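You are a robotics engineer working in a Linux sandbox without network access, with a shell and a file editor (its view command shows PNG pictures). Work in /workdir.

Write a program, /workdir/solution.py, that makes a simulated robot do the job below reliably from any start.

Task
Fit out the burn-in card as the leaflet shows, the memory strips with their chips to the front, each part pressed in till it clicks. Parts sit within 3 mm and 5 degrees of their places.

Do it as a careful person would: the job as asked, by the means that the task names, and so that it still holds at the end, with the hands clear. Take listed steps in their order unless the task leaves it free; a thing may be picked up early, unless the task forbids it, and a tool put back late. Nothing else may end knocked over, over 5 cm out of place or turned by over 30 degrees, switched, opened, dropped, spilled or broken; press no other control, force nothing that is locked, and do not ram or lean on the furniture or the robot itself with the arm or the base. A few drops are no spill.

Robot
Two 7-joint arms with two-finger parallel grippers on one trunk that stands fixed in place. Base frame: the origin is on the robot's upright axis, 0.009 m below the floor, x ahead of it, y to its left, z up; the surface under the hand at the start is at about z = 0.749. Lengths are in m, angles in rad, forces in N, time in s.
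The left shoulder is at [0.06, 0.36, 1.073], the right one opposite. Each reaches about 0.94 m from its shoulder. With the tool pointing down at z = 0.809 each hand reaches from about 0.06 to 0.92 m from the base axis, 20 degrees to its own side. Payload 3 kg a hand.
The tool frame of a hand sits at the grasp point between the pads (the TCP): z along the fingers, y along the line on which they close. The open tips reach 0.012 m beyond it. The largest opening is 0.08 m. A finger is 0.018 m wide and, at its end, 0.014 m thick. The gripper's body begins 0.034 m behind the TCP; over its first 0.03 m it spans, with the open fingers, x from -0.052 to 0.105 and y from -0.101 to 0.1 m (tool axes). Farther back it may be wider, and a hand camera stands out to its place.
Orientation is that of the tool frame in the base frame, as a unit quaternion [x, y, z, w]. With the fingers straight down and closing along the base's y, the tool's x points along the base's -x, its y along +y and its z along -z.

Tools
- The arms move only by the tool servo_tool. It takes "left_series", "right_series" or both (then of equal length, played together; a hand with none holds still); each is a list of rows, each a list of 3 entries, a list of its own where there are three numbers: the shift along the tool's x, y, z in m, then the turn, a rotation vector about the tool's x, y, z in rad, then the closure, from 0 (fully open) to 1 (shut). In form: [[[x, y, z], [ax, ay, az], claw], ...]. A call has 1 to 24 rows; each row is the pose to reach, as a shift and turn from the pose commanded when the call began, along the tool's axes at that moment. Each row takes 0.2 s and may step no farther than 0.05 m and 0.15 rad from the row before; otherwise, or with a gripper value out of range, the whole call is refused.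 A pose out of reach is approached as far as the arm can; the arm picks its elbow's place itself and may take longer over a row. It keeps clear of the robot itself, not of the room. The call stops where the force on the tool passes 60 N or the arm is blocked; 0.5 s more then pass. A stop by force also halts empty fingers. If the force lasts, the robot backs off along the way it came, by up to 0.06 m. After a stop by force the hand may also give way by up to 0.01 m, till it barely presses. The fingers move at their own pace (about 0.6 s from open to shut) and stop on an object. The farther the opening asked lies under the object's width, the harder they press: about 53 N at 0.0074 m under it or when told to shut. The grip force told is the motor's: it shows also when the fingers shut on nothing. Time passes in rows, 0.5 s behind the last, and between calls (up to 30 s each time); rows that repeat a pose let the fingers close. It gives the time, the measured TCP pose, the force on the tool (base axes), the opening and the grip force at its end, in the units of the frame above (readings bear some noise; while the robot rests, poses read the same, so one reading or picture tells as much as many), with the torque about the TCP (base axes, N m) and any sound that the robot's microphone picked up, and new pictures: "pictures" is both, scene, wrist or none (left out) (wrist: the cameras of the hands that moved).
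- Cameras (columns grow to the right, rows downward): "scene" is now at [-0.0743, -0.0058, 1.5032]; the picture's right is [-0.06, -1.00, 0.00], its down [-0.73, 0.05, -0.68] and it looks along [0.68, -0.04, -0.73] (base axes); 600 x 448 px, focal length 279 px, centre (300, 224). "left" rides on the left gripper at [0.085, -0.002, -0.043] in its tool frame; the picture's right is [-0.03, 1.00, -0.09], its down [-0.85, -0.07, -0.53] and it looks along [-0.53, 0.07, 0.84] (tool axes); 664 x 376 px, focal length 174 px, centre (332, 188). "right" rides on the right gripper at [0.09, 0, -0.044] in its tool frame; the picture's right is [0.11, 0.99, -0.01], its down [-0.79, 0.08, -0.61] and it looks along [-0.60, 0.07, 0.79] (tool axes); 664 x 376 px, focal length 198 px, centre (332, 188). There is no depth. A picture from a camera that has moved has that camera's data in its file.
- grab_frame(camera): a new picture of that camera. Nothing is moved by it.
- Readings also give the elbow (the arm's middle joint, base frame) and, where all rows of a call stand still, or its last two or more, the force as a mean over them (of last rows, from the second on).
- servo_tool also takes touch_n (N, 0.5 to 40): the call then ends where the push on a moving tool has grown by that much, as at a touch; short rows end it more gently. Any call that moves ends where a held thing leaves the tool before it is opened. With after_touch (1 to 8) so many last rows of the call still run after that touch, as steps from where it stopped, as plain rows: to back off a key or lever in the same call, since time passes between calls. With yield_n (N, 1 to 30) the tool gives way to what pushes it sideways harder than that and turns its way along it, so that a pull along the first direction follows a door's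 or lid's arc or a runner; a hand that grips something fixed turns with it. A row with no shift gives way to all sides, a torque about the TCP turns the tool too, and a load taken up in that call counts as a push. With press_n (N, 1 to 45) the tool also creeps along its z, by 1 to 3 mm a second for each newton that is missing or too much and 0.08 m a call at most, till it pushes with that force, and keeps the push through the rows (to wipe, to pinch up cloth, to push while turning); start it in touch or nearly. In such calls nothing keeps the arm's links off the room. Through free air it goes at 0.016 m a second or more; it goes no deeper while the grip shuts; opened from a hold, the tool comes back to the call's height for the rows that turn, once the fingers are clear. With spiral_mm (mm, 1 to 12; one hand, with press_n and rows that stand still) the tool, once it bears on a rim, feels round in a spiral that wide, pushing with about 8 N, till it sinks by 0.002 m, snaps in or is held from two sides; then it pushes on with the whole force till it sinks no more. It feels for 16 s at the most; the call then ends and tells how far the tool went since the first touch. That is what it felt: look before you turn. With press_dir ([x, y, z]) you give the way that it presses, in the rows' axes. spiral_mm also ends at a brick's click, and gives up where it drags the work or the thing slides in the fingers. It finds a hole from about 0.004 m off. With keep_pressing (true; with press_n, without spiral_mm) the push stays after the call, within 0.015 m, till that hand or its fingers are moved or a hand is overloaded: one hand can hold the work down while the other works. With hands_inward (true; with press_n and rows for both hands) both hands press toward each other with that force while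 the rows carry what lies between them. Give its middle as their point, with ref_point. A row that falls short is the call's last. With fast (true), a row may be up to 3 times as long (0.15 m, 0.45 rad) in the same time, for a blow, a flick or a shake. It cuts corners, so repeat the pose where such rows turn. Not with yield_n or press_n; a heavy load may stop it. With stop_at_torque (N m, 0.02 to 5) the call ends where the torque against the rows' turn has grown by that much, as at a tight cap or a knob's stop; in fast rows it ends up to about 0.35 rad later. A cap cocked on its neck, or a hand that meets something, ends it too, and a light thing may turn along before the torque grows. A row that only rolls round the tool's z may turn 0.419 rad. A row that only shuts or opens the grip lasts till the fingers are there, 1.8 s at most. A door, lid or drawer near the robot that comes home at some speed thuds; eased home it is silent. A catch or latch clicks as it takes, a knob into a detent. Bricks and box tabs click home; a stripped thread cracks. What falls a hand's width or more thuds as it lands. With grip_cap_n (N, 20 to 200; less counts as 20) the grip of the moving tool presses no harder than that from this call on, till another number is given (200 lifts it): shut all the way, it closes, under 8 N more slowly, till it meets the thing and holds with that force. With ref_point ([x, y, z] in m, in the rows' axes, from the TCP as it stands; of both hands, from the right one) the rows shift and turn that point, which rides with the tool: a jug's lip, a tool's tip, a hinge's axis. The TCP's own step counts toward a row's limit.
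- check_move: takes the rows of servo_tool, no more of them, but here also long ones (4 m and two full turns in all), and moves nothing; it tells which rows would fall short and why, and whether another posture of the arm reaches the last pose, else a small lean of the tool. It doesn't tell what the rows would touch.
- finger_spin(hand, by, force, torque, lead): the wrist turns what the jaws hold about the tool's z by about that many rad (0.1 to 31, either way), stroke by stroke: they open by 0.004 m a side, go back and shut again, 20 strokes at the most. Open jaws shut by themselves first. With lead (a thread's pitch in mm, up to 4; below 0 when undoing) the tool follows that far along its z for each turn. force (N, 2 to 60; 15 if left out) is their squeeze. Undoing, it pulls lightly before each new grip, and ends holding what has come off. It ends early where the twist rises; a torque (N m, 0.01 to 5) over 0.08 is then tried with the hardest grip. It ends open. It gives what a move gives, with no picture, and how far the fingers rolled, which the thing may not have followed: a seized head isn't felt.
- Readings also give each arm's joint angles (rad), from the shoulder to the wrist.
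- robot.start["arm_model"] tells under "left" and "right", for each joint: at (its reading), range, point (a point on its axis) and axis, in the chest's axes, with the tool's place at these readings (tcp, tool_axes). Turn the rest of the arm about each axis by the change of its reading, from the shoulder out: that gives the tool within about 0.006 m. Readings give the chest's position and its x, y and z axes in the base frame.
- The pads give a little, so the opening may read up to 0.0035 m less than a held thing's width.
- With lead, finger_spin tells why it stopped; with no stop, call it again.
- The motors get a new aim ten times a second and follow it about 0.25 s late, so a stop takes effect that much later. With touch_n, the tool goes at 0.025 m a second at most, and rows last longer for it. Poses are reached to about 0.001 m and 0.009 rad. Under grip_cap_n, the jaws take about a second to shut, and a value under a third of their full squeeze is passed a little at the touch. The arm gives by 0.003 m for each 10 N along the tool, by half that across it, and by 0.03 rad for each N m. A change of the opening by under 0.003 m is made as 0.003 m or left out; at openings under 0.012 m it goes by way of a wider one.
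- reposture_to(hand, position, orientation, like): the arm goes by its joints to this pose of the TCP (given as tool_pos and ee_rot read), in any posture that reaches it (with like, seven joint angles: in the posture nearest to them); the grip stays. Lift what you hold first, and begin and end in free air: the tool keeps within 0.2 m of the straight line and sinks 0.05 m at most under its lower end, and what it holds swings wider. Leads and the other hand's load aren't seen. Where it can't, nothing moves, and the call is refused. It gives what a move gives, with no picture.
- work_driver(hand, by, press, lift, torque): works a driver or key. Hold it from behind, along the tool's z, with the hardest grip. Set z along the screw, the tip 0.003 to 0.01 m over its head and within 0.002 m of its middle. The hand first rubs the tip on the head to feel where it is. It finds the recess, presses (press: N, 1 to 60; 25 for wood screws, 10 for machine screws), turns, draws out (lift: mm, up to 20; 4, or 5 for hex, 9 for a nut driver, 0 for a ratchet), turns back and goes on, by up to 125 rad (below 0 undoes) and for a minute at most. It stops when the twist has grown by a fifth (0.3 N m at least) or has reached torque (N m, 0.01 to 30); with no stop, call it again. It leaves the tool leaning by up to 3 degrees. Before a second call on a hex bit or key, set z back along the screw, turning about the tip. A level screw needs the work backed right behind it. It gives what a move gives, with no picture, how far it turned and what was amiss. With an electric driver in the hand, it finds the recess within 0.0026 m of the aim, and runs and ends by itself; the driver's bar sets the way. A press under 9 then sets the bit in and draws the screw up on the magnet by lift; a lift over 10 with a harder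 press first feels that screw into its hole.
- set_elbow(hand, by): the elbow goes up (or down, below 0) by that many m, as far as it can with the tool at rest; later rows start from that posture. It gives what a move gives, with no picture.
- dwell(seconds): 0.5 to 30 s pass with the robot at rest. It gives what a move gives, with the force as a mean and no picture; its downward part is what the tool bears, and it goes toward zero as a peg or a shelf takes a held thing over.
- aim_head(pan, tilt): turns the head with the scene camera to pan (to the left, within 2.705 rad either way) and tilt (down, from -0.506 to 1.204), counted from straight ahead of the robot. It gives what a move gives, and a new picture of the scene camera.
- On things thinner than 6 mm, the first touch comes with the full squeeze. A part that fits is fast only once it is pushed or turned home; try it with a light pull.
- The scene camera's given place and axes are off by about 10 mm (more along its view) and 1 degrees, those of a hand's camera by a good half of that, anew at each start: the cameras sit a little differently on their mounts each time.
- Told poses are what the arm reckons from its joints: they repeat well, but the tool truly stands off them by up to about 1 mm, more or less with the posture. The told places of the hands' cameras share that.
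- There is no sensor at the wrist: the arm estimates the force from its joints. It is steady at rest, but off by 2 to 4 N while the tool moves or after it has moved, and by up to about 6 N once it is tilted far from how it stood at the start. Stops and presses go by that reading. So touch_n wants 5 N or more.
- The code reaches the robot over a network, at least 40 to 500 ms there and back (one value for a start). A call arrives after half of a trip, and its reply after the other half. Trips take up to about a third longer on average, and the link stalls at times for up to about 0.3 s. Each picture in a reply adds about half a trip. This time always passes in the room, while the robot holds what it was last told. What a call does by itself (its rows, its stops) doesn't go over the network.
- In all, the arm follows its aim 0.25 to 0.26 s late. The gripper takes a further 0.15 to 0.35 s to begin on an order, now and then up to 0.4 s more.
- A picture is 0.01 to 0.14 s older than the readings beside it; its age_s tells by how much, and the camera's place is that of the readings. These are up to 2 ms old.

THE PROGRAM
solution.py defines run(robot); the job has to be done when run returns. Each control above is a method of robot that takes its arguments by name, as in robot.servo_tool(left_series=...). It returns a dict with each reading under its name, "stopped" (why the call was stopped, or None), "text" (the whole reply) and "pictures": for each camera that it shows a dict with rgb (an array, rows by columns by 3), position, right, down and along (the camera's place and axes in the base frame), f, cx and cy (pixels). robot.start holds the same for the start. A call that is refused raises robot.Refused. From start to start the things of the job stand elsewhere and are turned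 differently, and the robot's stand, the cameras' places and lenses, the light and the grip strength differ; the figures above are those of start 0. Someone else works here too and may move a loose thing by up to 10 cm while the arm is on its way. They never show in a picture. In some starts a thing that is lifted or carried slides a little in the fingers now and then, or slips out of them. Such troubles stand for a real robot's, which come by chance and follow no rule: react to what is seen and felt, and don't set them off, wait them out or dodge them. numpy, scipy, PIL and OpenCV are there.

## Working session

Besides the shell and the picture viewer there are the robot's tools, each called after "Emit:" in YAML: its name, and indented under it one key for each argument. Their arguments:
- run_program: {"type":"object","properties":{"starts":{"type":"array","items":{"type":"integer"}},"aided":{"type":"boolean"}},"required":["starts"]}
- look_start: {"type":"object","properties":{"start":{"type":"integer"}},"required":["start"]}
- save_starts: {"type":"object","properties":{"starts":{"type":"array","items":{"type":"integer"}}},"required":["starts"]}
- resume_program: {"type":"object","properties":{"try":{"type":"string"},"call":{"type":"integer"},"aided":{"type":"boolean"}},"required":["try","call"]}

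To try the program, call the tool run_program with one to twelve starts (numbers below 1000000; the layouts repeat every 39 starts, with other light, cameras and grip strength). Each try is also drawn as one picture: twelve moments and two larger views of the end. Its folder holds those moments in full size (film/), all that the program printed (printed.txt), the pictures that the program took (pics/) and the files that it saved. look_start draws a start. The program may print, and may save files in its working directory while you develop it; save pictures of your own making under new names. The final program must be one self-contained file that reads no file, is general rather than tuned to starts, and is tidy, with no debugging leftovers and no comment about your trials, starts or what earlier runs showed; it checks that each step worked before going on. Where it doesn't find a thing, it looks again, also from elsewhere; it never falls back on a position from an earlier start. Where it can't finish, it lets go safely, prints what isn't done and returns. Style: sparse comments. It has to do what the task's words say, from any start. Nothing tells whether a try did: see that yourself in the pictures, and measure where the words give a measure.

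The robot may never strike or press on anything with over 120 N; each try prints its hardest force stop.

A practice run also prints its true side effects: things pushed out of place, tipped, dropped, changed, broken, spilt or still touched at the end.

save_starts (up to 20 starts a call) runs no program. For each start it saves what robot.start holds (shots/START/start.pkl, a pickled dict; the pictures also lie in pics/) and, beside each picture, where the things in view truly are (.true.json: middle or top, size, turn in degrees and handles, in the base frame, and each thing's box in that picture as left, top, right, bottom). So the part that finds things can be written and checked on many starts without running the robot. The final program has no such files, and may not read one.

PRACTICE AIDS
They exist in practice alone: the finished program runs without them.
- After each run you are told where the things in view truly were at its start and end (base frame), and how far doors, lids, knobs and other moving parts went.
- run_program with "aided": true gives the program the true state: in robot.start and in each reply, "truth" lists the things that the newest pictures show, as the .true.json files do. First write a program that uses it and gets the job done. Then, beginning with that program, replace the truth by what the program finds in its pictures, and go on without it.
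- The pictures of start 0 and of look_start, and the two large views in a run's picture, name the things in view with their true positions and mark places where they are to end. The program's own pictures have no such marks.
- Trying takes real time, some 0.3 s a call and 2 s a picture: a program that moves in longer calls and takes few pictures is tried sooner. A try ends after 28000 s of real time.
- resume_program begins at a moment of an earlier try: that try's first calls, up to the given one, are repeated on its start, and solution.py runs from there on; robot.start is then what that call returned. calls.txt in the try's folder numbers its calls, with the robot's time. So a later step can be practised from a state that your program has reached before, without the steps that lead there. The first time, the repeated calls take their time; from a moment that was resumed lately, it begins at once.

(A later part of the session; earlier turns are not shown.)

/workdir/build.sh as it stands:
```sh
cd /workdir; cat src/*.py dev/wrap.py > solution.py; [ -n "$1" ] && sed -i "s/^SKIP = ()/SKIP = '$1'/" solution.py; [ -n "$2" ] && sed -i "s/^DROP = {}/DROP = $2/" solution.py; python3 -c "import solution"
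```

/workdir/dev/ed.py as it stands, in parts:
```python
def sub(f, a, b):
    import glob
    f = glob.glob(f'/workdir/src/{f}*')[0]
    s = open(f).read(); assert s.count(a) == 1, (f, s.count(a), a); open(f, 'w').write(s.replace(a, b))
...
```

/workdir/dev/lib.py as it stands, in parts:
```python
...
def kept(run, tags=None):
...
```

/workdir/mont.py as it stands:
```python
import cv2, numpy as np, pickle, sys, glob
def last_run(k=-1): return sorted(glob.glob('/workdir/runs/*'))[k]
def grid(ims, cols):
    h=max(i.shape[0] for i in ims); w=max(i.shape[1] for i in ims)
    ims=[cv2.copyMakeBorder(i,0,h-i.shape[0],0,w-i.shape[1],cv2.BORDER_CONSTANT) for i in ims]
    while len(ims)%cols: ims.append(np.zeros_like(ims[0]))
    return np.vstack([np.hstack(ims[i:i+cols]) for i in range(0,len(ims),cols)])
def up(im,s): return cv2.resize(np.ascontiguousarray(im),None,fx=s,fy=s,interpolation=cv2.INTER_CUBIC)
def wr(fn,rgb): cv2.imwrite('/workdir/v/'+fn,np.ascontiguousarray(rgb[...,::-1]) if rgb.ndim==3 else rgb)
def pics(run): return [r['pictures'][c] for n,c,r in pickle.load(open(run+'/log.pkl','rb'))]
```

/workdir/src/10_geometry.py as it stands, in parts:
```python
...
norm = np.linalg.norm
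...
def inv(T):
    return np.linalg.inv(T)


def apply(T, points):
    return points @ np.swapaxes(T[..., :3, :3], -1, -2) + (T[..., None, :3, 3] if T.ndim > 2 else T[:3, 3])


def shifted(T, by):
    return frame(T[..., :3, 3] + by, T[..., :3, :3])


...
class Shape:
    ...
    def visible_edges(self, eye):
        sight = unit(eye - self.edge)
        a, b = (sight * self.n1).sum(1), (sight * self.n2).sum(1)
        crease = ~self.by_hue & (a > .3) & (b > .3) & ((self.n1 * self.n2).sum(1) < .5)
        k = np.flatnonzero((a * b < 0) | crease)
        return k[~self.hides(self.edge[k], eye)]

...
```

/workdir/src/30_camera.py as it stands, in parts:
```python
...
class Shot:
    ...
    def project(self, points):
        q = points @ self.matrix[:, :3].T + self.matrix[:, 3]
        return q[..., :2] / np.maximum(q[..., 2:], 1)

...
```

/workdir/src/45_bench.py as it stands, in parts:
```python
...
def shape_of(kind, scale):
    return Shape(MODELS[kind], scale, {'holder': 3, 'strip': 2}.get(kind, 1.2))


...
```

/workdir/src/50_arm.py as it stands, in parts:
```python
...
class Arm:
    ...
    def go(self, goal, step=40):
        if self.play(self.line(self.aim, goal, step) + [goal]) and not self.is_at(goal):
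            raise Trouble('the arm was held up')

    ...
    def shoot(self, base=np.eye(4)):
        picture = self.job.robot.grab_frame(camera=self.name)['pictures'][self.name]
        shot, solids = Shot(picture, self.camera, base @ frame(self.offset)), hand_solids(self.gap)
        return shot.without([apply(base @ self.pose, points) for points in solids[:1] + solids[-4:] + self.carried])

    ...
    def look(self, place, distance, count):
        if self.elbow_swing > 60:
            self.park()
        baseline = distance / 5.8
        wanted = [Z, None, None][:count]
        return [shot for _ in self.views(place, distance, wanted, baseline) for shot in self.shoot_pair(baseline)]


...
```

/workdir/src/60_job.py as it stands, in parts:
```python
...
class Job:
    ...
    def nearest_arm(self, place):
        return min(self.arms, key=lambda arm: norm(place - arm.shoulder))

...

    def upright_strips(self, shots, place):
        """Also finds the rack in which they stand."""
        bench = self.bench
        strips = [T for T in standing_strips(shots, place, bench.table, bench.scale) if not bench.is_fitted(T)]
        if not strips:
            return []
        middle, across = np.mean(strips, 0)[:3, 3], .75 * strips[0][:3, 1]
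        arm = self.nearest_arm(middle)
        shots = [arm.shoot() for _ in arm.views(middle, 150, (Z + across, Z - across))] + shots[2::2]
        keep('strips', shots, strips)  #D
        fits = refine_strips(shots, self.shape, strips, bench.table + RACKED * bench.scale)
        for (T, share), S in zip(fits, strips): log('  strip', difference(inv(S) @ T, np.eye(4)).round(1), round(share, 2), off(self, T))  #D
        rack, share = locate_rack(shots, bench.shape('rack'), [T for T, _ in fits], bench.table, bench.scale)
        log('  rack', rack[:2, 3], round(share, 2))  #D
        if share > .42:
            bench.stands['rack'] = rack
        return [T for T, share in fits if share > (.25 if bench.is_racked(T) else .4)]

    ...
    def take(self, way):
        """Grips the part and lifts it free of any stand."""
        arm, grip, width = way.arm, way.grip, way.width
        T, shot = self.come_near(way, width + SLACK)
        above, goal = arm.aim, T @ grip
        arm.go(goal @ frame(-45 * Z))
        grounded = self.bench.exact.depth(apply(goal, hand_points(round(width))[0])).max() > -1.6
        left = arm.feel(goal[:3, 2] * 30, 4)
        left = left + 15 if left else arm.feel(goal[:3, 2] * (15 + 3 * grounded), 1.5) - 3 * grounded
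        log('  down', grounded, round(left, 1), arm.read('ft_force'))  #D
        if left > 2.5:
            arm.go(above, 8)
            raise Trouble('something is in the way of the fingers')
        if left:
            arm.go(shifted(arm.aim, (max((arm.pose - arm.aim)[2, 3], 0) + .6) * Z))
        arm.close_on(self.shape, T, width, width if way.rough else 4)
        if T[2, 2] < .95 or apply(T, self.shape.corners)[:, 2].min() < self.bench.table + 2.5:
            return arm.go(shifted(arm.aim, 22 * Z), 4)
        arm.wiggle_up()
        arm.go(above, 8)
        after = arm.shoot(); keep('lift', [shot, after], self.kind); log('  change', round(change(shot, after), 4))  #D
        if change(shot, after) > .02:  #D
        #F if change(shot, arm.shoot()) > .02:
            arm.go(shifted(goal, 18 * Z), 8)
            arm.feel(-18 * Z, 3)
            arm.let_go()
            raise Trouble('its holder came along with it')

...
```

View /workdir/v/a.png

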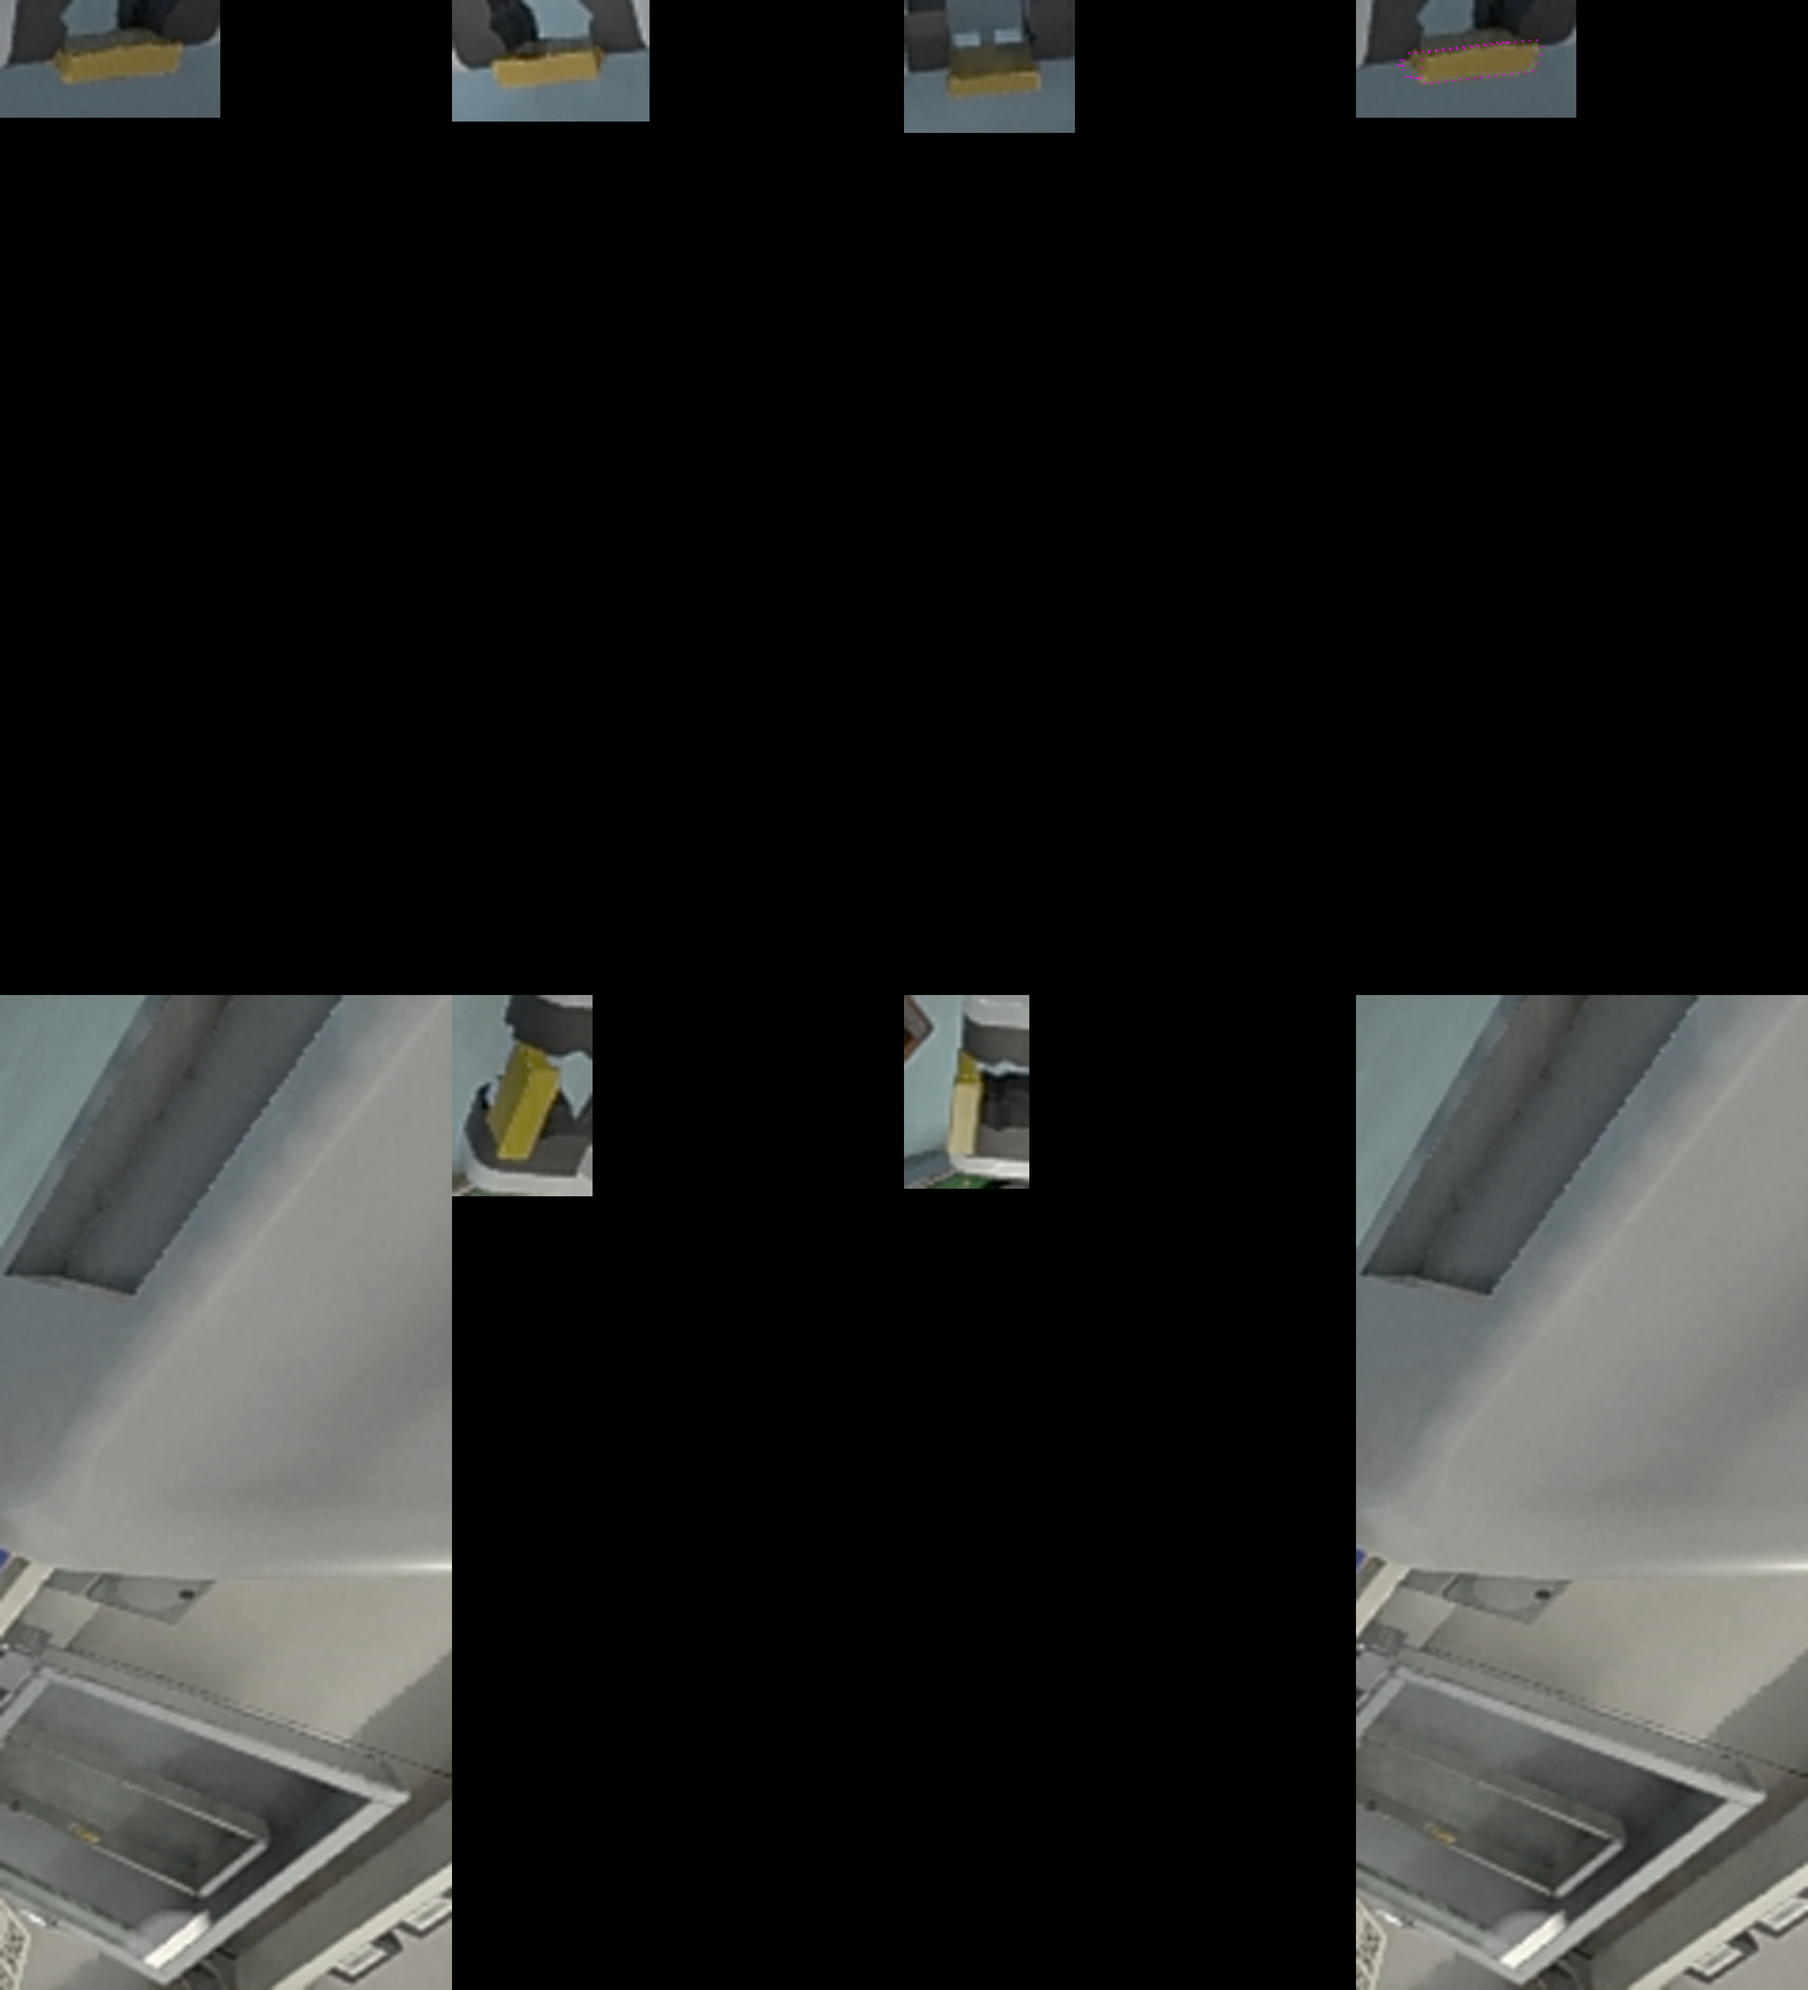

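```bash
cd /workdir/dev; cat > e.py <<'E'
from ed import *
sub('60', """        if left:
            arm.go(shifted(arm.aim, (max((arm.pose - arm.aim)[2, 3], 0) + .6) * Z))
""", "")
sub('60', """    def upright_strips(self, shots, place):
""", """    def upright_strips(self, shots, place, aside=45):
""")
sub('60', """        arm = self.nearest_arm(middle)
        shots = [arm.shoot()""", """        arm = self.nearest_arm(middle)
        if norm((middle - place)[:2]) > aside and (nearer := arm.look(middle + 5 * Z, 150, 3)):
            return self.upright_strips(nearer, middle, 2 * aside)
        shots = [arm.shoot()""")
E
python3 e.py; cd ..; cat src/10_geometry.py src/30_camera.py src/38_room.py
```

```text
"""Fits out the burn-in card. Lengths are in mm, angles in degrees, poses are 4 x 4 matrices."""
import contextlib
import copy
import itertools
from collections import namedtuple
from functools import cached_property, lru_cache

import cv2
import numpy as np
from scipy import ndimage
from scipy.spatial import ConvexHull
from scipy.spatial.transform import Rotation

X, Y, Z = np.eye(3)
CORNERS = np.array(list(itertools.product((-1, 1), repeat=3)))
norm = np.linalg.norm
SIGHTS = np.array([v / norm(v) for v in itertools.product(range(-3, 4), repeat=3) if max(np.abs(v)) == 3])


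class Trouble(Exception):
    """A step didn't work out."""


# ---------------------------------------------------------------- geometry

def unit(v):
    return v / (norm(v, axis=-1, keepdims=True) + 1e-12)


def turn(vector):
    return Rotation.from_rotvec(vector, degrees=True).as_matrix()


def turn_of(R):
    return Rotation.from_matrix(R).as_rotvec(degrees=True)


def frame(p=(0, 0, 0), R=np.eye(3)):
    p = np.asarray(p, float)
    T = np.zeros(np.broadcast_shapes(p.shape[:-1], R.shape[:-2]) + (4, 4))
    T[..., :3, :3], T[..., :3, 3], T[..., 3, 3] = R, p, 1
    return T


def inv(T):
    return np.linalg.inv(T)


def apply(T, points):
    return points @ np.swapaxes(T[..., :3, :3], -1, -2) + (T[..., None, :3, 3] if T.ndim > 2 else T[:3, 3])


def shifted(T, by):
    return frame(T[..., :3, 3] + by, T[..., :3, :3])


def nudged(T, x):
    """T shifted by x[:3] and turned about its own origin by x[3:6]."""
    return frame(T[..., :3, 3] + x[..., :3], turn(x[..., 3:6]) @ T[..., :3, :3])


def difference(A, B):
    return np.concatenate([A[..., :3, 3] - B[:3, 3], turn_of(A[..., :3, :3] @ B[:3, :3].T)], -1)


def heading(v):
    return np.degrees(np.arctan2(v[..., 1], v[..., 0]))


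def wrap(degrees):
    return (degrees + 180) % 360 - 180


def angle(a, b, axis):
    return np.degrees(np.arctan2((np.cross(a, b) * axis).sum(-1), (a * b).sum(-1)))


def swing(a, b):
    """The shortest turn from direction a to direction b."""
    axis = np.cross(a, b)
    return unit(axis) * np.degrees(np.arctan2(norm(axis), a @ b))


def tool(azimuth, tilt=0):
    """Tool axes with the camera toward azimuth; a tilt over 0 raises the camera."""
    return turn(Z * azimuth) @ turn(-Y * tilt) @ np.diag([1., -1, -1])


def box(x, y, low, high, width, depth, bevel=0):
    half = np.array([width, depth, high - low]) / 2
    points = np.vstack([CORNERS * (half - bevel * (1 - e)) for e in np.eye(3)]) if bevel else CORNERS * half
    return points + [x, y, (low + high) / 2]


def rod(x, y, low, high, radius):
    a = np.arange(12) * np.pi / 6
    return np.vstack([np.c_[x + radius * np.cos(a), y + radius * np.sin(a), 0 * a + z] for z in (low, high)])


def solve(residuals, x, prior, spread, soft, rounds=3):
    """Robust least squares with x held near prior by spread; gives x and its covariance."""
    for _ in range(rounds):
        r = residuals(x)
        J = np.array([residuals(x + e * .01) - r for e in np.eye(len(x))]).T / .01
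        weighted = J.T / (1 + (r / soft) ** 2)
        cov = inv(weighted @ J + np.diag(np.power(spread, -2.)))
        x = x - cov @ (weighted @ r + (x - prior) / np.square(spread))
    return x, cov


class Shape:
    """Convex solids, each as (material, corner points), with samples along their edges."""

    def __init__(self, solids, scale=1., spacing=1.5):
        self.solids = [(material, points * scale) for material, points in solids]
        self.materials, self.spacing = sorted({material for material, _ in solids}), spacing
        self.hulls = [ConvexHull(points) for _, points in self.solids]
        self.corners = np.vstack([points for _, points in self.solids])
        planes = [np.unique(hull.equations.round(5), axis=0) for hull in self.hulls]
        self.planes = np.vstack(planes)
        self.first = np.cumsum([0] + [len(p) for p in planes])[:-1]
        rows = []
        for (material, points), hull in zip(self.solids, self.hulls):
            for face, side in itertools.product(range(0 if material in FAINT else hull.nsimplex), range(3)):
                other = hull.neighbors[face, side]
                n1, n2 = hull.equations[[face, other], :3]
                if other < face or n1 @ n2 > .999:
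                    continue
                a, b = points[np.delete(hull.simplices[face], side)]
                count = int(norm(b - a) / spacing + .3)
                rows += [[*(a + (b - a) * (k + .5) / count), *unit(b - a), *n1, *n2, material in BY_HUE]
                         for k in range(count)]
        self.edge, self.along, self.n1, self.n2, by_hue = np.split(np.reshape(rows, (-1, 13)), [3, 6, 9, 12], 1)
        self.by_hue = by_hue[:, 0] > 0

    def depth(self, points):
        """How deep each point lies in each solid."""
        return -np.maximum.reduceat(points @ self.planes[:, :3].T + self.planes[:, 3], self.first, 1)

    def hides(self, points, eye):
        a = points @ self.planes[:, :3].T + self.planes[:, 3] + .02
        b = self.planes[:, :3] @ eye + self.planes[:, 3] + .02
        t = a / (a - b + 1e-12)
        enter = np.maximum.reduceat(np.where(b < a, t, 0), self.first, 1)
        leave = np.minimum.reduceat(np.where(b >= a, t, 1), self.first, 1)
        return (np.maximum(enter, 0) < leave).any(1)

    def visible_edges(self, eye):
        sight = unit(eye - self.edge)
        a, b = (sight * self.n1).sum(1), (sight * self.n2).sum(1)
        crease = ~self.by_hue & (a > .3) & (b > .3) & ((self.n1 * self.n2).sum(1) < .5)
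        k = np.flatnonzero((a * b < 0) | crease)
        return k[~self.hides(self.edge[k], eye)]

    @cached_property
    def resting_sides(self):
        """The normals of the hull's broad sides over which the origin lies."""
        hull = ConvexHull(self.corners)
        a, b, c = np.moveaxis(self.corners[hull.simplices], 1, 0)
        normals, offsets = hull.equations[:, :3], hull.equations[:, 3]
        stable = (offsets - offsets[:, None] * normals @ normals.T).max(1) < .01
        return normals[stable & (norm(np.cross(b - a, c - a), axis=1) > hull.area / 25)]

    @cached_property
    def aspects(self):
        """Samples of the faces and of the edges, and the area or length that each stands for from each of SIGHTS."""
        random, points, areas, materials = np.random.default_rng(0), [], [], []
        density = 2500 / sum(hull.area for hull in self.hulls)
        for (material, corners), hull in zip(self.solids, self.hulls):
            for (a, b, c), plane in zip(corners[hull.simplices], hull.equations):
                area = norm(np.cross(b - a, c - a)) / 2
                count = int(area * density) + 1
                points += list(random.dirichlet([1, 1, 1], count) @ [a, b, c])
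                areas += [plane[:3] * area / count] * count
                materials += [self.materials.index(material)] * count
        points, materials = np.array(points), np.array(materials)
        seen = np.maximum(SIGHTS @ np.transpose(areas), 0) * [~self.hides(points, sight * 500) for sight in SIGHTS]
        faces, face_weights = thin_out(np.c_[points, materials * 1e3], seen, 150)
        seen = np.array([np.bincount(self.visible_edges(sight * 500), minlength=len(self.edge)) for sight in SIGHTS])
        edges, edge_weights = thin_out(np.c_[self.edge, abs(self.along) * 1e3], seen * self.spacing, 110)
        return points[faces], materials[faces], face_weights, self.edge[edges], self.along[edges], edge_weights


def thin_out(points, weights, count):
    """Evenly spread picks among the points, each with the weights of the points nearest to it."""
    used = weights.astype(bool).mean(0) > .03
    picks, distance, owner = [], np.where(used, np.inf, 0), np.zeros(len(points), int)
    while len(picks) < count and distance.any():
        picks.append(distance.argmax())
        away = norm(points - points[picks[-1]], axis=1)
        owner[away < distance] = len(picks) - 1
        distance = np.minimum(distance, away)
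    return picks, ((weights * used) @ np.eye(len(picks))[owner]).astype(np.float32)


# ---------------------------------------------------------------- pictures

class Camera:
    """What is learnt about a camera: the error of its told pose, its colour balance and the mat's look."""

    def __init__(self):
        self.error = np.zeros(6)
        self.gain = np.ones(3, np.float32)
        self.mat = np.array(COLOURS['mat'])


class Shot:
    def __init__(self, picture, camera, base):
        self.rgb, self.f, self.camera = picture['rgb'], picture['f'], camera
        self.open = np.ones(self.rgb.shape[:2], np.uint8)
        self.centre = np.array([picture['cx'], picture['cy']]) - .5
        axes = np.array([picture['right'], picture['down'], picture['along']]).T
        self.told = base @ frame(np.array(picture['position']) * 1000, turn(turn_of(axes)))
        self.correct(camera.error)

    def correct(self, error):
        self.pose = self.told @ frame(error[:3], turn(error[3:]))
        self.eye = self.pose[:3, 3]
        lens = np.array([[self.f, 0, self.centre[0]], [0, self.f, self.centre[1]], [0, 0, 1]])
        self.matrix = lens @ inv(self.pose)[:3]

    def project(self, points):
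        q = points @ self.matrix[:, :3].T + self.matrix[:, 3]
        return q[..., :2] / np.maximum(q[..., 2:], 1)

    def sees(self, points):
        ahead = (points - self.eye) @ self.pose[:3, 2] > 20
        return ahead & (sample(self.open, self.project(points)[None], cv2.INTER_NEAREST)[0] > 0)

    def paint(self, image, points, value):
        if ((points - self.eye) @ self.pose[:3, 2]).max() > 20:
            outline = cv2.convexHull(np.clip(self.project(points) * 16, -3e5, 3e5).astype(np.int32))
            cv2.fillConvexPoly(image, outline, value, shift=4)

    def flatten(self, image, T, cell, half):
        """The image as it would lie on T's xy plane, half cells to each side of its origin."""
        H = self.matrix @ T @ np.array([[cell, 0, -cell * half[0]], [0, cell, -cell * half[1]], [0, 0, 0], [0, 0, 1]])
        size = 2 * int(half[0]) + 1, 2 * int(half[1]) + 1
        flat = cv2.warpPerspective(image, H, size, flags=cv2.INTER_LINEAR | cv2.WARP_INVERSE_MAP)
        flat[np.add.outer(np.arange(size[1]) * H[2, 1], np.arange(size[0]) * H[2, 0]) + H[2, 2] < 20] = 0
        return flat

    def without(self, solids):
        """The shot with the solids taken out of the open part of its view."""
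        shot, mask = copy.copy(self), np.ones_like(self.open)
        for points in solids:
            self.paint(mask, points, 0)
        shot.open = self.open & cv2.erode(mask, np.ones((5, 5), np.uint8), borderValue=0)
        return shot

    @cached_property
    def bare(self):
        """1 where the bare mat shows."""
        r, g, b = cv2.split(np.log((cv2.blur(self.rgb, (3, 3)) + 5.) / (self.camera.mat + 5)))
        mask = (abs(r - g) < .07) & (abs(g - b) < .05) & (g > -.5) & (g < .25)
        return cv2.morphologyEx(mask * self.open, cv2.MORPH_OPEN, None)

    @lru_cache(16)
    def smooth(self):
        return cv2.GaussianBlur(np.sqrt(self.rgb * self.camera.gain + 8) * 16, (0, 0), .6)


def sample(image, uv, how=cv2.INTER_LINEAR):
    return cv2.remap(image, np.asarray(uv, np.float32), None, how)


def match_edges(shot, shape, T, reach):
    """Edge samples of the shape with the nearest image edge to each, and how many were looked for."""
    k = shape.visible_edges(apply(inv(T), shot.eye))
    if len(k):
        k = k[shot.sees(apply(T, shape.edge[k]))]
    if not len(k):
        return np.zeros((0, 3)), np.zeros((0, 2)), np.zeros((0, 2)), 0
    uv = shot.project(apply(T, shape.edge[k]))
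    along = unit(shot.project(apply(T, shape.edge[k] + shape.along[k] * .1)) - uv)
    across = along[:, ::-1] * [1, -1]
    steps = np.arange(-reach - .5, reach + .51, .125)
    line, image = uv[:, None] + across[:, None] * steps[:, None], shot.smooth()
    profile = sum(sample(image, line + along[:, None] * side, cv2.INTER_CUBIC) for side in (-.7, 0, .7)) / 3
    hue = shape.by_hue[k]
    profile[hue] = 1.5 * (profile[hue] - profile[hue].mean(2, keepdims=True))
    slope, steps = norm(profile[:, 8:] - profile[:, :-8], axis=2), steps[5:-5]
    peaks = slope[:, 1:-1] * ((slope[:, 1:-1] >= slope[:, 2:]) & (slope[:, 1:-1] > slope[:, :-2]))
    best = (peaks * np.exp(-.5 * (steps / reach) ** 2)).argmax(1)
    found = peaks[np.arange(len(k)), best] > 6
    return shape.edge[k][found], (uv + across * steps[best, None])[found], across[found], len(k)


def misses(shots, matches, T, scale=1.):
    return np.concatenate([((shot.project(apply(T, points * scale)) - uv) * across).sum(1)
                           for shot, (points, uv, across, _) in zip(shots, matches)])


def agreement(errors, matches):
    return (abs(errors) < .6).sum() / max(sum(match[3] for match in matches), 10)


def fit_edges(shots, shape, start, spread, axes=np.eye(3), reaches=(2, 1.5, 1.2, 1.2)):
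    """Refines a pose within spread (along axes); also gives the share of the edges that agree."""
    basis, x, T = np.kron(np.eye(2), axes), np.zeros(6), start
    for reach in reaches:
        matches = [match_edges(shot, shape, T, reach) for shot in shots]
        x, _ = solve(lambda v: misses(shots, matches, nudged(start, basis @ v)), x, 0, spread, reach / 4, 2)
        T = nudged(start, basis @ x)
    return T, agreement(misses(shots, matches, T), matches)


# ---------------------------------------------------------------- what is in the way

def stereo(a, b):
    """Points seen in two shots, the second from a little to the right of the first."""
    right = unit(b.eye - a.eye)
    down = unit(np.cross(a.pose[:3, 2], right))
    height, width = a.open.shape
    lens = np.array([[a.f, 0, width / 2 + 80], [0, a.f, height / 2], [0, 0, 1]])
    rays = np.array([right, down, np.cross(right, down)]).T @ inv(lens)
    images, masks, slopes = [], [], []
    for shot in (a, b):
        image = np.dstack([cv2.GaussianBlur(np.sqrt(shot.rgb * 255.).astype(np.uint8), (0, 0), .6), shot.open])
        image = cv2.warpPerspective(image, shot.matrix[:, :3] @ rays, (width + 80, height),
                                    flags=cv2.INTER_CUBIC | cv2.WARP_INVERSE_MAP, borderMode=cv2.BORDER_REPLICATE)
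        images.append(image[..., :3].copy())
        masks.append(image[..., 3].copy())
        slopes.append(cv2.Sobel(images[-1], cv2.CV_32F, 1, 0))
    matcher = cv2.StereoSGBM_create(0, 80, 5, 600, 4800, 1, 31, 10, 40, 2, cv2.STEREO_SGBM_MODE_HH)
    shift = matcher.compute(*images) / 16
    v, u = np.indices(shift.shape)
    partner = np.dstack([u - shift, v])
    p, q = slopes[0], sample(slopes[1], partner)
    pq, pp, qq = (cv2.blur(product.sum(2), (5, 5)) for product in (p * q, p * p, q * q))
    good = (shift > a.f / 10) & (masks[0] * sample(masks[1], partner) > 0) & (pq > .6 * np.sqrt((pp + 150) * (qq + 150)))
    return a.eye + np.dstack([u, v, good])[good] @ rays.T * a.f * norm(b.eye - a.eye) / shift[good, None]


def carve(points, shots):
    """Drops the points through which a shot sees the mat."""
    for shot in shots:
        u, v = np.clip(shot.project(points) + .5, 0, np.subtract(shot.bare.shape[::-1], 1)).astype(int).T
        points = points[shot.bare[v, u] == 0]
    return points


def without_strays(points, table):
    """Drops small clusters that hang in the air."""
    cells = ((points - points.min(0)) / 8).astype(int)
    filled = np.zeros(cells.max(0) + 1, bool)
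    filled[tuple(cells.T)] = True
    clusters = ndimage.label(filled, np.ones((3, 3, 3)))[0][tuple(cells.T)]
    return points[np.bincount(clusters, np.where(points[:, 2] < table + 30, 200, 1))[clusters] >= 200]


class Relief:
    """A height map."""

    def __init__(self, low, high, cell, heights=-1e3):
        self.low, self.high, self.cell = np.array(low), np.array(high), cell
        self.heights = np.full(((self.high - self.low) / cell).astype(int), heights, np.float32)

    def cells(self, points):
        return tuple(np.clip(((points[..., k] - self.low[k]) / self.cell + .5).astype(int), 0, size - 1)
                     for k, size in enumerate(self.heights.shape))

    def add_points(self, points):
        np.maximum.at(self.heights, self.cells(points), points[:, 2].astype(np.float32))
        return self

    def add_solids(self, solids):
        for points in solids:
            window = tuple(slice(k.min(), k.max() + 1) for k in self.cells(points))
            planes = ConvexHull(points).equations
            side = (np.dstack(np.mgrid[window]) * self.cell + self.low) @ planes[:, :2].T + planes[:, 3] - .3
            up = planes[:, 2] > .01
            top = (-side[..., up] / planes[up, 2]).min(2)
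            top[(side + top[..., None] * planes[:, 2]).max(2) > .01] = -1e3
            self.heights[window] = np.maximum(self.heights[window], top)
        return self

    def grown(self, margin):
        disc = cv2.getStructuringElement(cv2.MORPH_ELLIPSE, (2 * round(margin / self.cell) + 1,) * 2)
        return Relief(self.low, self.high, self.cell, cv2.dilate(self.heights, disc) + margin)

    def depth(self, points):
        return self.heights[self.cells(points)] - points[..., 2]
```

```bash
cd /workdir; bash build.sh "relay fuse flash sink link" "{'strip':1.3}"
```

```text
(no output)
```

Emit:
run_program:
  starts: [55,56,19,42]
  aided: true

```text
start 55: the program ran to its end; ended at 889 s after 575 calls; force stops 0; side effects: none; picture: runs/028_start55/film.png
truly, at the start (base frame, m): memory strip middle [0.676, 0.281, 0.77], turned 0.0 degrees; memory strip middle [0.673, 0.249, 0.77], turned -3.0 degrees; memory strip middle [0.671, 0.226, 0.77], turned -3.0 degrees; memory strip middle [0.67, 0.204, 0.77], turned -3.0 degrees; flash carrier middle [0.814, -0.235, 0.76], turned 63.0 degrees; flash carrier middle [0.538, -0.18, 0.76], turned 130.0 degrees; heat sink middle [0.482, -0.043, 0.76], turned -64.0 degrees; orange relay middle [0.415, -0.04, 0.757], turned 121.0 degrees; blade fuse middle [0.509, 0.027, 0.752], turned -123.0 degrees; blade fuse middle [0.666, -0.224, 0.752], turned 11.0 degrees; bias link middle [0.796, -0.04, 0.754], turned 17.0 degrees; bias link middle [0.867, -0.174, 0.754], turned 97.0 degrees; spacer sleeve middle [0.665, 0.362, 0.79], turned -88.0 degrees; cube sensor middle [0.547, 0.358, 0.767], turned -88.0 degrees; clamp thumb nut middle [0.605, 0.359, 0.764], turned -88.0 degrees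; round sensor middle [0.545, 0.41, 0.77], turned -88.0 degrees
truly, at the end (base frame, m): memory strip middle [0.705, 0.062, 0.78], turned -95.0 degrees; memory strip middle [0.633, 0.069, 0.78], turned -95.0 degrees; memory strip middle [0.657, 0.067, 0.78], turned -95.0 degrees; memory strip middle [0.681, 0.064, 0.78], turned -95.0 degrees; flash carrier middle [0.814, -0.235, 0.76], turned 63.0 degrees; flash carrier middle [0.538, -0.18, 0.76], turned 130.0 degrees; heat sink middle [0.482, -0.043, 0.76], turned -64.0 degrees; orange relay middle [0.415, -0.04, 0.757], turned 121.0 degrees; blade fuse middle [0.509, 0.027, 0.752], turned -123.0 degrees; blade fuse middle [0.666, -0.224, 0.752], turned 11.0 degrees; bias link middle [0.796, -0.04, 0.754], turned 17.0 degrees; bias link middle [0.867, -0.174, 0.754], turned 97.0 degrees; fixture plate middle [0.519, 0.579, 0.803], turned -84.0 degrees; socket thumb nut middle [0.669, -0.441, 0.817], turned -82.0 degrees; socket thumb nut middle [0.68, -0.521, 0.817], turned -82.0 degrees; clamp thumb nut middle [0.603, 0.415, 0.764], turned -88.0 degrees
fitted 4 calls 574 pics 184 mem 655 cpu 124 ['something is in the way of the fingers', 'it slipped out of the fingers']

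start 56: the program ran to its end; ended at 1036 s after 734 calls; force stops 0; side effects: none; picture: runs/028_start56/film.png
truly, at the start (base frame, m): memory strip middle [0.636, 0.249, 0.76], turned -16.0 degrees; memory strip middle [0.629, 0.226, 0.76], turned -16.0 degrees; memory strip middle [0.623, 0.204, 0.76], turned -16.0 degrees; memory strip middle [0.616, 0.181, 0.76], turned -16.0 degrees; flash carrier middle [0.785, -0.156, 0.752], turned -111.0 degrees; flash carrier middle [0.709, -0.137, 0.755], turned -35.0 degrees; heat sink middle [0.799, -0.21, 0.75], turned 152.0 degrees; orange relay middle [0.528, 0.123, 0.747], turned -147.0 degrees; blade fuse middle [0.602, -0.281, 0.741], turned -174.0 degrees; blade fuse middle [0.505, -0.062, 0.741], turned -72.0 degrees; bias link middle [0.734, -0.289, 0.743], turned 149.0 degrees; bias link middle [0.526, 0.045, 0.743], turned -151.0 degrees; cube sensor middle [0.627, 0.334, 0.755], turned -107.0 degrees; clamp thumb nut middle [0.682, 0.315, 0.754], turned -107.0 degrees; round sensor middle [0.643, 0.384, 0.759], turned -107.0 degrees; spacer sleeve middle [0.739, 0.298, 0.78], turned -107.0 degrees
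truly, at the end (base frame, m): memory strip middle [0.708, 0.036, 0.769], turned -84.0 degrees; memory strip middle [0.659, 0.03, 0.77], turned -84.0 degrees; memory strip middle [0.684, 0.033, 0.77], turned -84.0 degrees; memory strip middle [0.732, 0.038, 0.77], turned -84.0 degrees; flash carrier middle [0.785, -0.156, 0.752], turned -111.0 degrees; flash carrier middle [0.709, -0.137, 0.755], turned -35.0 degrees; heat sink middle [0.799, -0.21, 0.75], turned 152.0 degrees; orange relay middle [0.528, 0.123, 0.747], turned -147.0 degrees; blade fuse middle [0.602, -0.281, 0.741], turned -174.0 degrees; blade fuse middle [0.505, -0.062, 0.741], turned -72.0 degrees; bias link middle [0.734, -0.289, 0.743], turned 149.0 degrees; bias link middle [0.526, 0.045, 0.743], turned -151.0 degrees; socket thumb nut middle [0.553, -0.471, 0.803], turned -47.0 degrees; pressure plate middle [0.579, -0.499, 0.791], turned -47.0 degrees; socket thumb nut middle [0.606, -0.527, 0.803], turned -47.0 degrees; guide frame middle [0.579, -0.499, 0.776], turned -47.0 degrees
fitted 4 calls 731 pics 228 mem 616 cpu 123 ['it slipped out of the fingers', 'it slipped out of the fingers', 'it slipped out of the fingers']

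start 19: the program ran to its end; ended at 969 s after 549 calls; force stops 1, the hardest at 60 N; side effects: none; picture: runs/028_start19/film.png
truly, at the start (base frame, m): memory strip middle [0.609, 0.21, 0.766], turned -159.0 degrees; memory strip middle [0.617, 0.19, 0.766], turned -159.0 degrees; memory strip middle [0.625, 0.169, 0.766], turned -159.0 degrees; memory strip middle [0.633, 0.148, 0.766], turned -159.0 degrees; flash carrier middle [0.736, -0.161, 0.756], turned -179.0 degrees; flash carrier middle [0.731, 0.033, 0.756], turned 77.0 degrees; heat sink middle [0.75, -0.11, 0.756], turned -40.0 degrees; orange relay middle [0.763, -0.23, 0.754], turned -153.0 degrees; blade fuse middle [0.734, -0.064, 0.748], turned -124.0 degrees; blade fuse middle [0.418, -0.082, 0.748], turned -128.0 degrees; bias link middle [0.342, -0.161, 0.75], turned 146.0 degrees; bias link middle [0.49, -0.072, 0.75], turned 112.0 degrees; cube sensor middle [0.517, 0.306, 0.762], turned -92.0 degrees; round sensor middle [0.519, 0.356, 0.767], turned -92.0 degrees; clamp thumb nut middle [0.572, 0.302, 0.761], turned -92.0 degrees; spacer sleeve middle [0.63, 0.301, 0.786], turned -92.0 degrees
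truly, at the end (base frame, m): memory strip middle [0.599, 0.002, 0.775], turned -87.0 degrees; memory strip middle [0.623, 0.003, 0.775], turned -87.0 degrees; memory strip middle [0.646, 0.005, 0.775], turned -87.0 degrees; memory strip middle [0.669, 0.006, 0.775], turned -87.0 degrees; flash carrier middle [0.736, -0.161, 0.756], turned -179.0 degrees; flash carrier middle [0.731, 0.033, 0.756], turned 77.0 degrees; heat sink middle [0.75, -0.11, 0.756], turned -40.0 degrees; orange relay middle [0.763, -0.23, 0.754], turned -153.0 degrees; blade fuse middle [0.734, -0.064, 0.748], turned -124.0 degrees; blade fuse middle [0.418, -0.082, 0.748], turned -128.0 degrees; bias link middle [0.342, -0.161, 0.75], turned 146.0 degrees; bias link middle [0.49, -0.072, 0.75], turned 112.0 degrees; fixture plate middle [0.488, 0.514, 0.801], turned -139.0 degrees; socket thumb nut middle [0.647, -0.483, 0.805], turned -93.0 degrees; socket thumb nut middle [0.644, -0.553, 0.805], turned -93.0 degrees; pressure plate middle [0.646, -0.518, 0.794], turned -93.0 degrees
fitted 4 calls 549 pics 165 mem 647 cpu 96 ['the fingers missed it']

start 42: the program ran to its end; ended at 1353 s after 895 calls; force stops 0; side effects: none; picture: runs/028_start42/film.png
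truly, at the start (base frame, m): memory strip middle [0.518, 0.22, 0.767], turned 169.0 degrees; memory strip middle [0.513, 0.198, 0.767], turned 169.0 degrees; memory strip middle [0.509, 0.176, 0.767], turned 169.0 degrees; memory strip middle [0.504, 0.152, 0.767], turned -11.0 degrees; flash carrier middle [0.419, -0.098, 0.758], turned 91.0 degrees; flash carrier middle [0.721, -0.049, 0.758], turned -74.0 degrees; heat sink middle [0.749, -0.334, 0.758], turned -145.0 degrees; orange relay middle [0.403, -0.29, 0.755], turned 127.0 degrees; blade fuse middle [0.754, -0.083, 0.749], turned 2.0 degrees; bias link middle [0.608, -0.227, 0.757], turned 64.0 degrees; bias link middle [0.453, -0.169, 0.752], turned 138.0 degrees; spacer sleeve middle [0.599, 0.303, 0.787], turned -98.0 degrees; spacer sleeve middle [0.606, 0.355, 0.787], turned -98.0 degrees; clamp thumb nut middle [0.541, 0.31, 0.763], turned -98.0 degrees; memory strip holder middle [0.511, 0.186, 0.755], turned -101.0 degrees; cube sensor middle [0.485, 0.32, 0.765], turned -98.0 degrees
truly, at the end (base frame, m): memory strip middle [0.623, 0.012, 0.777], turned -91.0 degrees; memory strip middle [0.464, -0.013, 0.749], turned -37.0 degrees; memory strip middle [0.647, 0.011, 0.777], turned -91.0 degrees; memory strip middle [0.67, 0.011, 0.778], turned -92.0 degrees; flash carrier middle [0.419, -0.098, 0.758], turned 91.0 degrees; flash carrier middle [0.721, -0.049, 0.758], turned -74.0 degrees; heat sink middle [0.749, -0.334, 0.758], turned -145.0 degrees; orange relay middle [0.403, -0.29, 0.755], turned 127.0 degrees; blade fuse middle [0.754, -0.083, 0.749], turned 2.0 degrees; blade fuse middle [0.465, -0.106, 0.749], turned -178.0 degrees; bias link middle [0.608, -0.227, 0.757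], turned 64.0 degrees; bias link middle [0.453, -0.169, 0.752], turned 138.0 degrees; socket thumb nut middle [0.58, -0.489, 0.81], turned -72.0 degrees; pressure plate middle [0.592, -0.525, 0.798], turned -72.0 degrees; socket thumb nut middle [0.604, -0.561, 0.81], turned -72.0 degrees; guide frame middle [0.592, -0.525, 0.784], turned -72.0 degrees
fitted 3 calls 890 pics 285 mem 616 cpu 148 ['it slipped out of the fingers', 'the fingers missed it', 'it slipped out of the fingers', 'it slipped out of the fingers', 'it slipped out of the fingers', 'it slipped out of the fingers']
```

```bash
cd /workdir; for s in 55 19 42; do r=runs/028_start$s; echo == $s; grep -v "push\|track\|mem\|^  strip\|reposture\|   ->" $r/log.txt | grep -B7 -A5 "TROUBLE the fing\|TROUBLE some" | cut -c1-150; done; grep -h -A3 "pick .* w 29" runs/028*/log.txt | grep "down\|closed" | paste - - | cut -c1-100
```

```text
== 55
  barred? 545
strip (-22, 70, 8.1) t 249.9
  rack [672.05 238.52] 0.55
  locate [675.68 280.88 770.54] 0.49 off [0.3 0. -0.5] yaw -0 tilt 1/2
  pick left 5.0 w 2 tilt 0 grip [-10. 0. 12.8] off [0.5 1.3 -0.8] yaw -1 tilt 1/0
  confirm [-0.13 0.21 -0.01 0.24] 0.4
  down False 6.6 [0.5 1.1 2.2]
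TROUBLE something is in the way of the fingers
strip (-22, 70, 8.1) t 318.3
  rack [671.97 238.34] 0.53
  locate [676.07 280.79 769.97] 0.47 off [-0.1 0.1 0.] yaw -0 tilt 1/1
  pick left 7.0 w 2 tilt 20 grip [6.5 0. 17.85] off [0.6 0.8 -0.8] yaw -0 tilt 1/0
  confirm [-0.2 0.37 0.01 -0.4] 0.37
== 19
strip (-22, 20, 8.1) t 730.9
  rack [621.64 175.93] 0.71
  pick left 9.8 w 2 tilt 10 grip [-3.3 0. 18.71] off [-0. 1.7 -0.7] yaw -1 tilt 3/0
  confirm [0.19 0.52 -0.03 -0.38] 0.22
  down False 0.0 [-0.9 1.8 6.8]
! left [613. 207. 785.] stopped in row 1 (left hand): the force on the tool passed its limit at 60 N (the readings are from after the stop); the comma
  closed 2.2 0.2 27.0 [-1. -0.6 0.4]
TROUBLE the fingers missed it
strip (-22, 20, 8.1) t 792.3
  rack [622.46 174.16] 0.7
  pick left 3.9 w 2 tilt 0 grip [0. 0. 14.5] off [-0.6 0.9 -0.8] yaw 1 tilt 1/0
  confirm [0.3 0.01 0.01 0.53] 0.52
  down False 0.0 [-0.6 -0.3 0.6]
== 42
holder [653.22 -238.09 747.8] 0.49 28
  locate [577.12 43.69 764.95] 0.45 off [0.9 -0.7 -1.] yaw 0 tilt 75/74
  locate [577.24 41.87 764.84] 0.55 off [0.7 1.1 -0.9] yaw 0 tilt 75/74
  pick right 15.8 rough w 28 tilt 0 grip [-59.87 10.82 2.88] off [0.7 1.1 -0.9] yaw 0 tilt 75/74
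  confirm [0.28 0.28 0.01 -0.41] 0.71
  down False 0.0 [-0.2 -1.5 2.]
  closed 27.5 0.0 27.6 [-0.9 -0.9 -0.1]
TROUBLE the fingers missed it
strip (-22, -5, 8.1) t 849.8
  locate [578.14 70.77 765.85] 0.59 off [0.8 0.2 -0.9] yaw 0 tilt 74/76
  pick left 7.9 w 28 tilt 21 grip [-47.62 10.9 0.] off [0.8 0.2 -0.9] yaw 0 tilt 74/76
  confirm [0.77 -0.38 0.05 0.19] 0.46
  down False 0.0 [1.3 -0.3 0.]
  down False 0.0 [-0.6 0.5 1.8]	  closed 29.3 29.4 17.9 [-0.7 -0.9 4.1]
  down False 0.0 [-0.4 1.2 2.1]	  closed 29.3 29.4 17.7 [0. 0.8 1.8]
  down True -3.0 [-1.9 3.1 6.3]	  closed 29.3 29.4 18.1 [0.9 2.1 5.1]
```

```bash
cd /workdir/dev; grep -n -v "push\|mem" ../runs/028_start19/log.txt | sed -n '3,4p;30,75p' | cut -c1-140; cat > t.py <<'E'
from lib import *
scale,K=kept(19,['confirm'])
K=[k for k in K if k[1]=='strip']
sh=shape_of('strip',scale)
ims=[]
for k in K[2:4]:
    s=k[0][0]; im=s.rgb.copy(); T=k[2]
    for q in s.project(apply(T,sh.edge[sh.visible_edges(apply(inv(T),s.eye))])): cv2.circle(im,(int(q[0]+.5),int(q[1]+.5)),0,(255,0,255),-1)
    ims.append(up(im[40:340,182:482],2))
wr('a.png',grid(ims,2))
E
python3 t.py
```

```text
5:cal right 10 [606.46 -18.57 760.15] 0.9369 0.62 [4.16 -2.18 -3.51 -0.41 0.52 0.44]
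6:cal left 10 [606.35 -18.18 759.5] 0.9373 0.65 [7.08 9.5 6.38 -0.35 -0.37 -0.5]
36:  locate [750.46 -110.92 757.29] 0.73 off [-0.5 0.9 -1.3] yaw 0 tilt 0/0
37:  barred? 2274
38:  locate [729.66 34.22 762.86] 0.3 off [20.3 -144.2 -6.9] yaw 66 tilt 0/77
39:link (77, -36, 9.5) t 535.5
40:leads [([494.0, -70.0], 0.74), ([344.0, -158.0], 0.81), ([817.0, -64.0], 0.21), ([809.0, 82.0], 0.35), ([581.0, -357.0], 0.24), ([826.0, 
41:strip (-22, 70, 8.1) t 535.5
43:  strip [-0.4 0.5 -0.3 -0. -0. 0.2] 0.55 off [-1.4 0.4 -0.8] yaw -0 tilt 0/0
44:  strip [-0.6 2. 1.7 0. 0. -179.9] 0.67 off [-0.3 0.7 -0.8] yaw -0 tilt 0/0
45:  strip [0.4 -0.3 1.6 -0. 0. -0.1] 0.55 off [-0.2 0.4 -0.7] yaw 0 tilt 3/0
46:  strip [0.3 0.4 -0.3 -0. -0. -0.2] 0.61 off [-0.9 1.5 -0.8] yaw 0 tilt 0/0
47:  rack [621.41 178.] 0.69
49:  pick right 6.7 w 2 tilt 0 grip [0. 0. 10.] off [-0.3 0.7 -0.8] yaw -0 tilt 0/0
50:  confirm [0.11 -0.67 -0.01 -0.49] 0.52
51:  down False 0.0 [1.2 -1.1 -1.2]
52:  closed 2.2 2.0 27.3 [1.3 -1.2 -0.9]
53:  change 0.0007
54:  seat cost [0.64]
55:  track [-0.49 -0.1 -0.2 0.01] [0.57 0.57 0.58]
56:  track [-0.03 -0.04 -0.09 -0.01] [0.57 0.57 0.58]
57:  touch (0, 0) [0.9 -0.5 5.4 -0.2 -0.2 0.1] [0.5 -1. 1.7] off [-0.7 1. -0.6] yaw -0 tilt 1/0
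59:  heard snap
61:  pressed True [0.1 -0.4 0.6 -0. -0. 0.1]
62:  fitted off [0.3 0.5 -0.1] yaw -0 tilt 0/0
63:strip (-22, 45, 8.1) t 636.1
65:  strip [0.6 -0.1 1.7 -0. -0. -0.5] 0.62 off [-0.4 0.8 -0.8] yaw -0 tilt 3/0
66:  strip [0.6 -0.4 1.6 -0. 0. -0.4] 0.59 off [-0.8 0.8 -0.7] yaw -0 tilt 2/0
67:  strip [0.7 -1.2 1.6 -0. -0. 0.] 0.6 off [-0.1 0.2 -0.7] yaw -1 tilt 3/0
68:  rack [621.5 177.09] 0.67
69:  pick right 7.1 w 2 tilt 0 grip [0. 0. 10.] off [-0.8 0.8 -0.7] yaw -0 tilt 2/0
70:  confirm [-0.14 -0.3 0. -0.39] 0.5
71:  down False 0.0 [-1. 0.3 -0.1]
72:  closed 2.2 2.0 27.3 [-1.3 0.5 0.4]
73:  change 0.0022
74:  seat cost [0.72]
75:  track [0.31 -0.13 -0.1 -0.06] [0.5 0.51 0.5]
76:  track [-0.04 0.08 0.2 -0.03] [0.51 0.51 0.51]
77:  touch (0, 0) [0.2 -0.3 1.7 0.1 -0.2 -0.] [-0.3 1.1 3.8] off [0.1 0.2 -0.9] yaw -0 tilt 0/0
79:  heard snap
81:  pressed True [-0. -0.4 0.4 0. -0.2 -0.]
82:  fitted off [-0.7 -0.1 -0.2] yaw -0 tilt 0/0
83:strip (-22, 20, 8.1) t 730.9
85:  strip [0.5 0.5 -0.4 -0. -0. 0.6] 0.57 off [-0. 1.7 -0.7] yaw -1 tilt 3/0
86:  strip [-0. 0.5 -0.4 0. 0. 0.1] 0.59 off [-0.7 1.2 -0.7] yaw -0 tilt 3/0
87:  rack [621.64 175.93] 0.71
88:  pick left 9.8 w 2 tilt 10 grip [-3.3 0. 18.71] off [-0. 1.7 -0.7] yaw -1 tilt 3/0
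89:  confirm [0.19 0.52 -0.03 -0.38] 0.22
```

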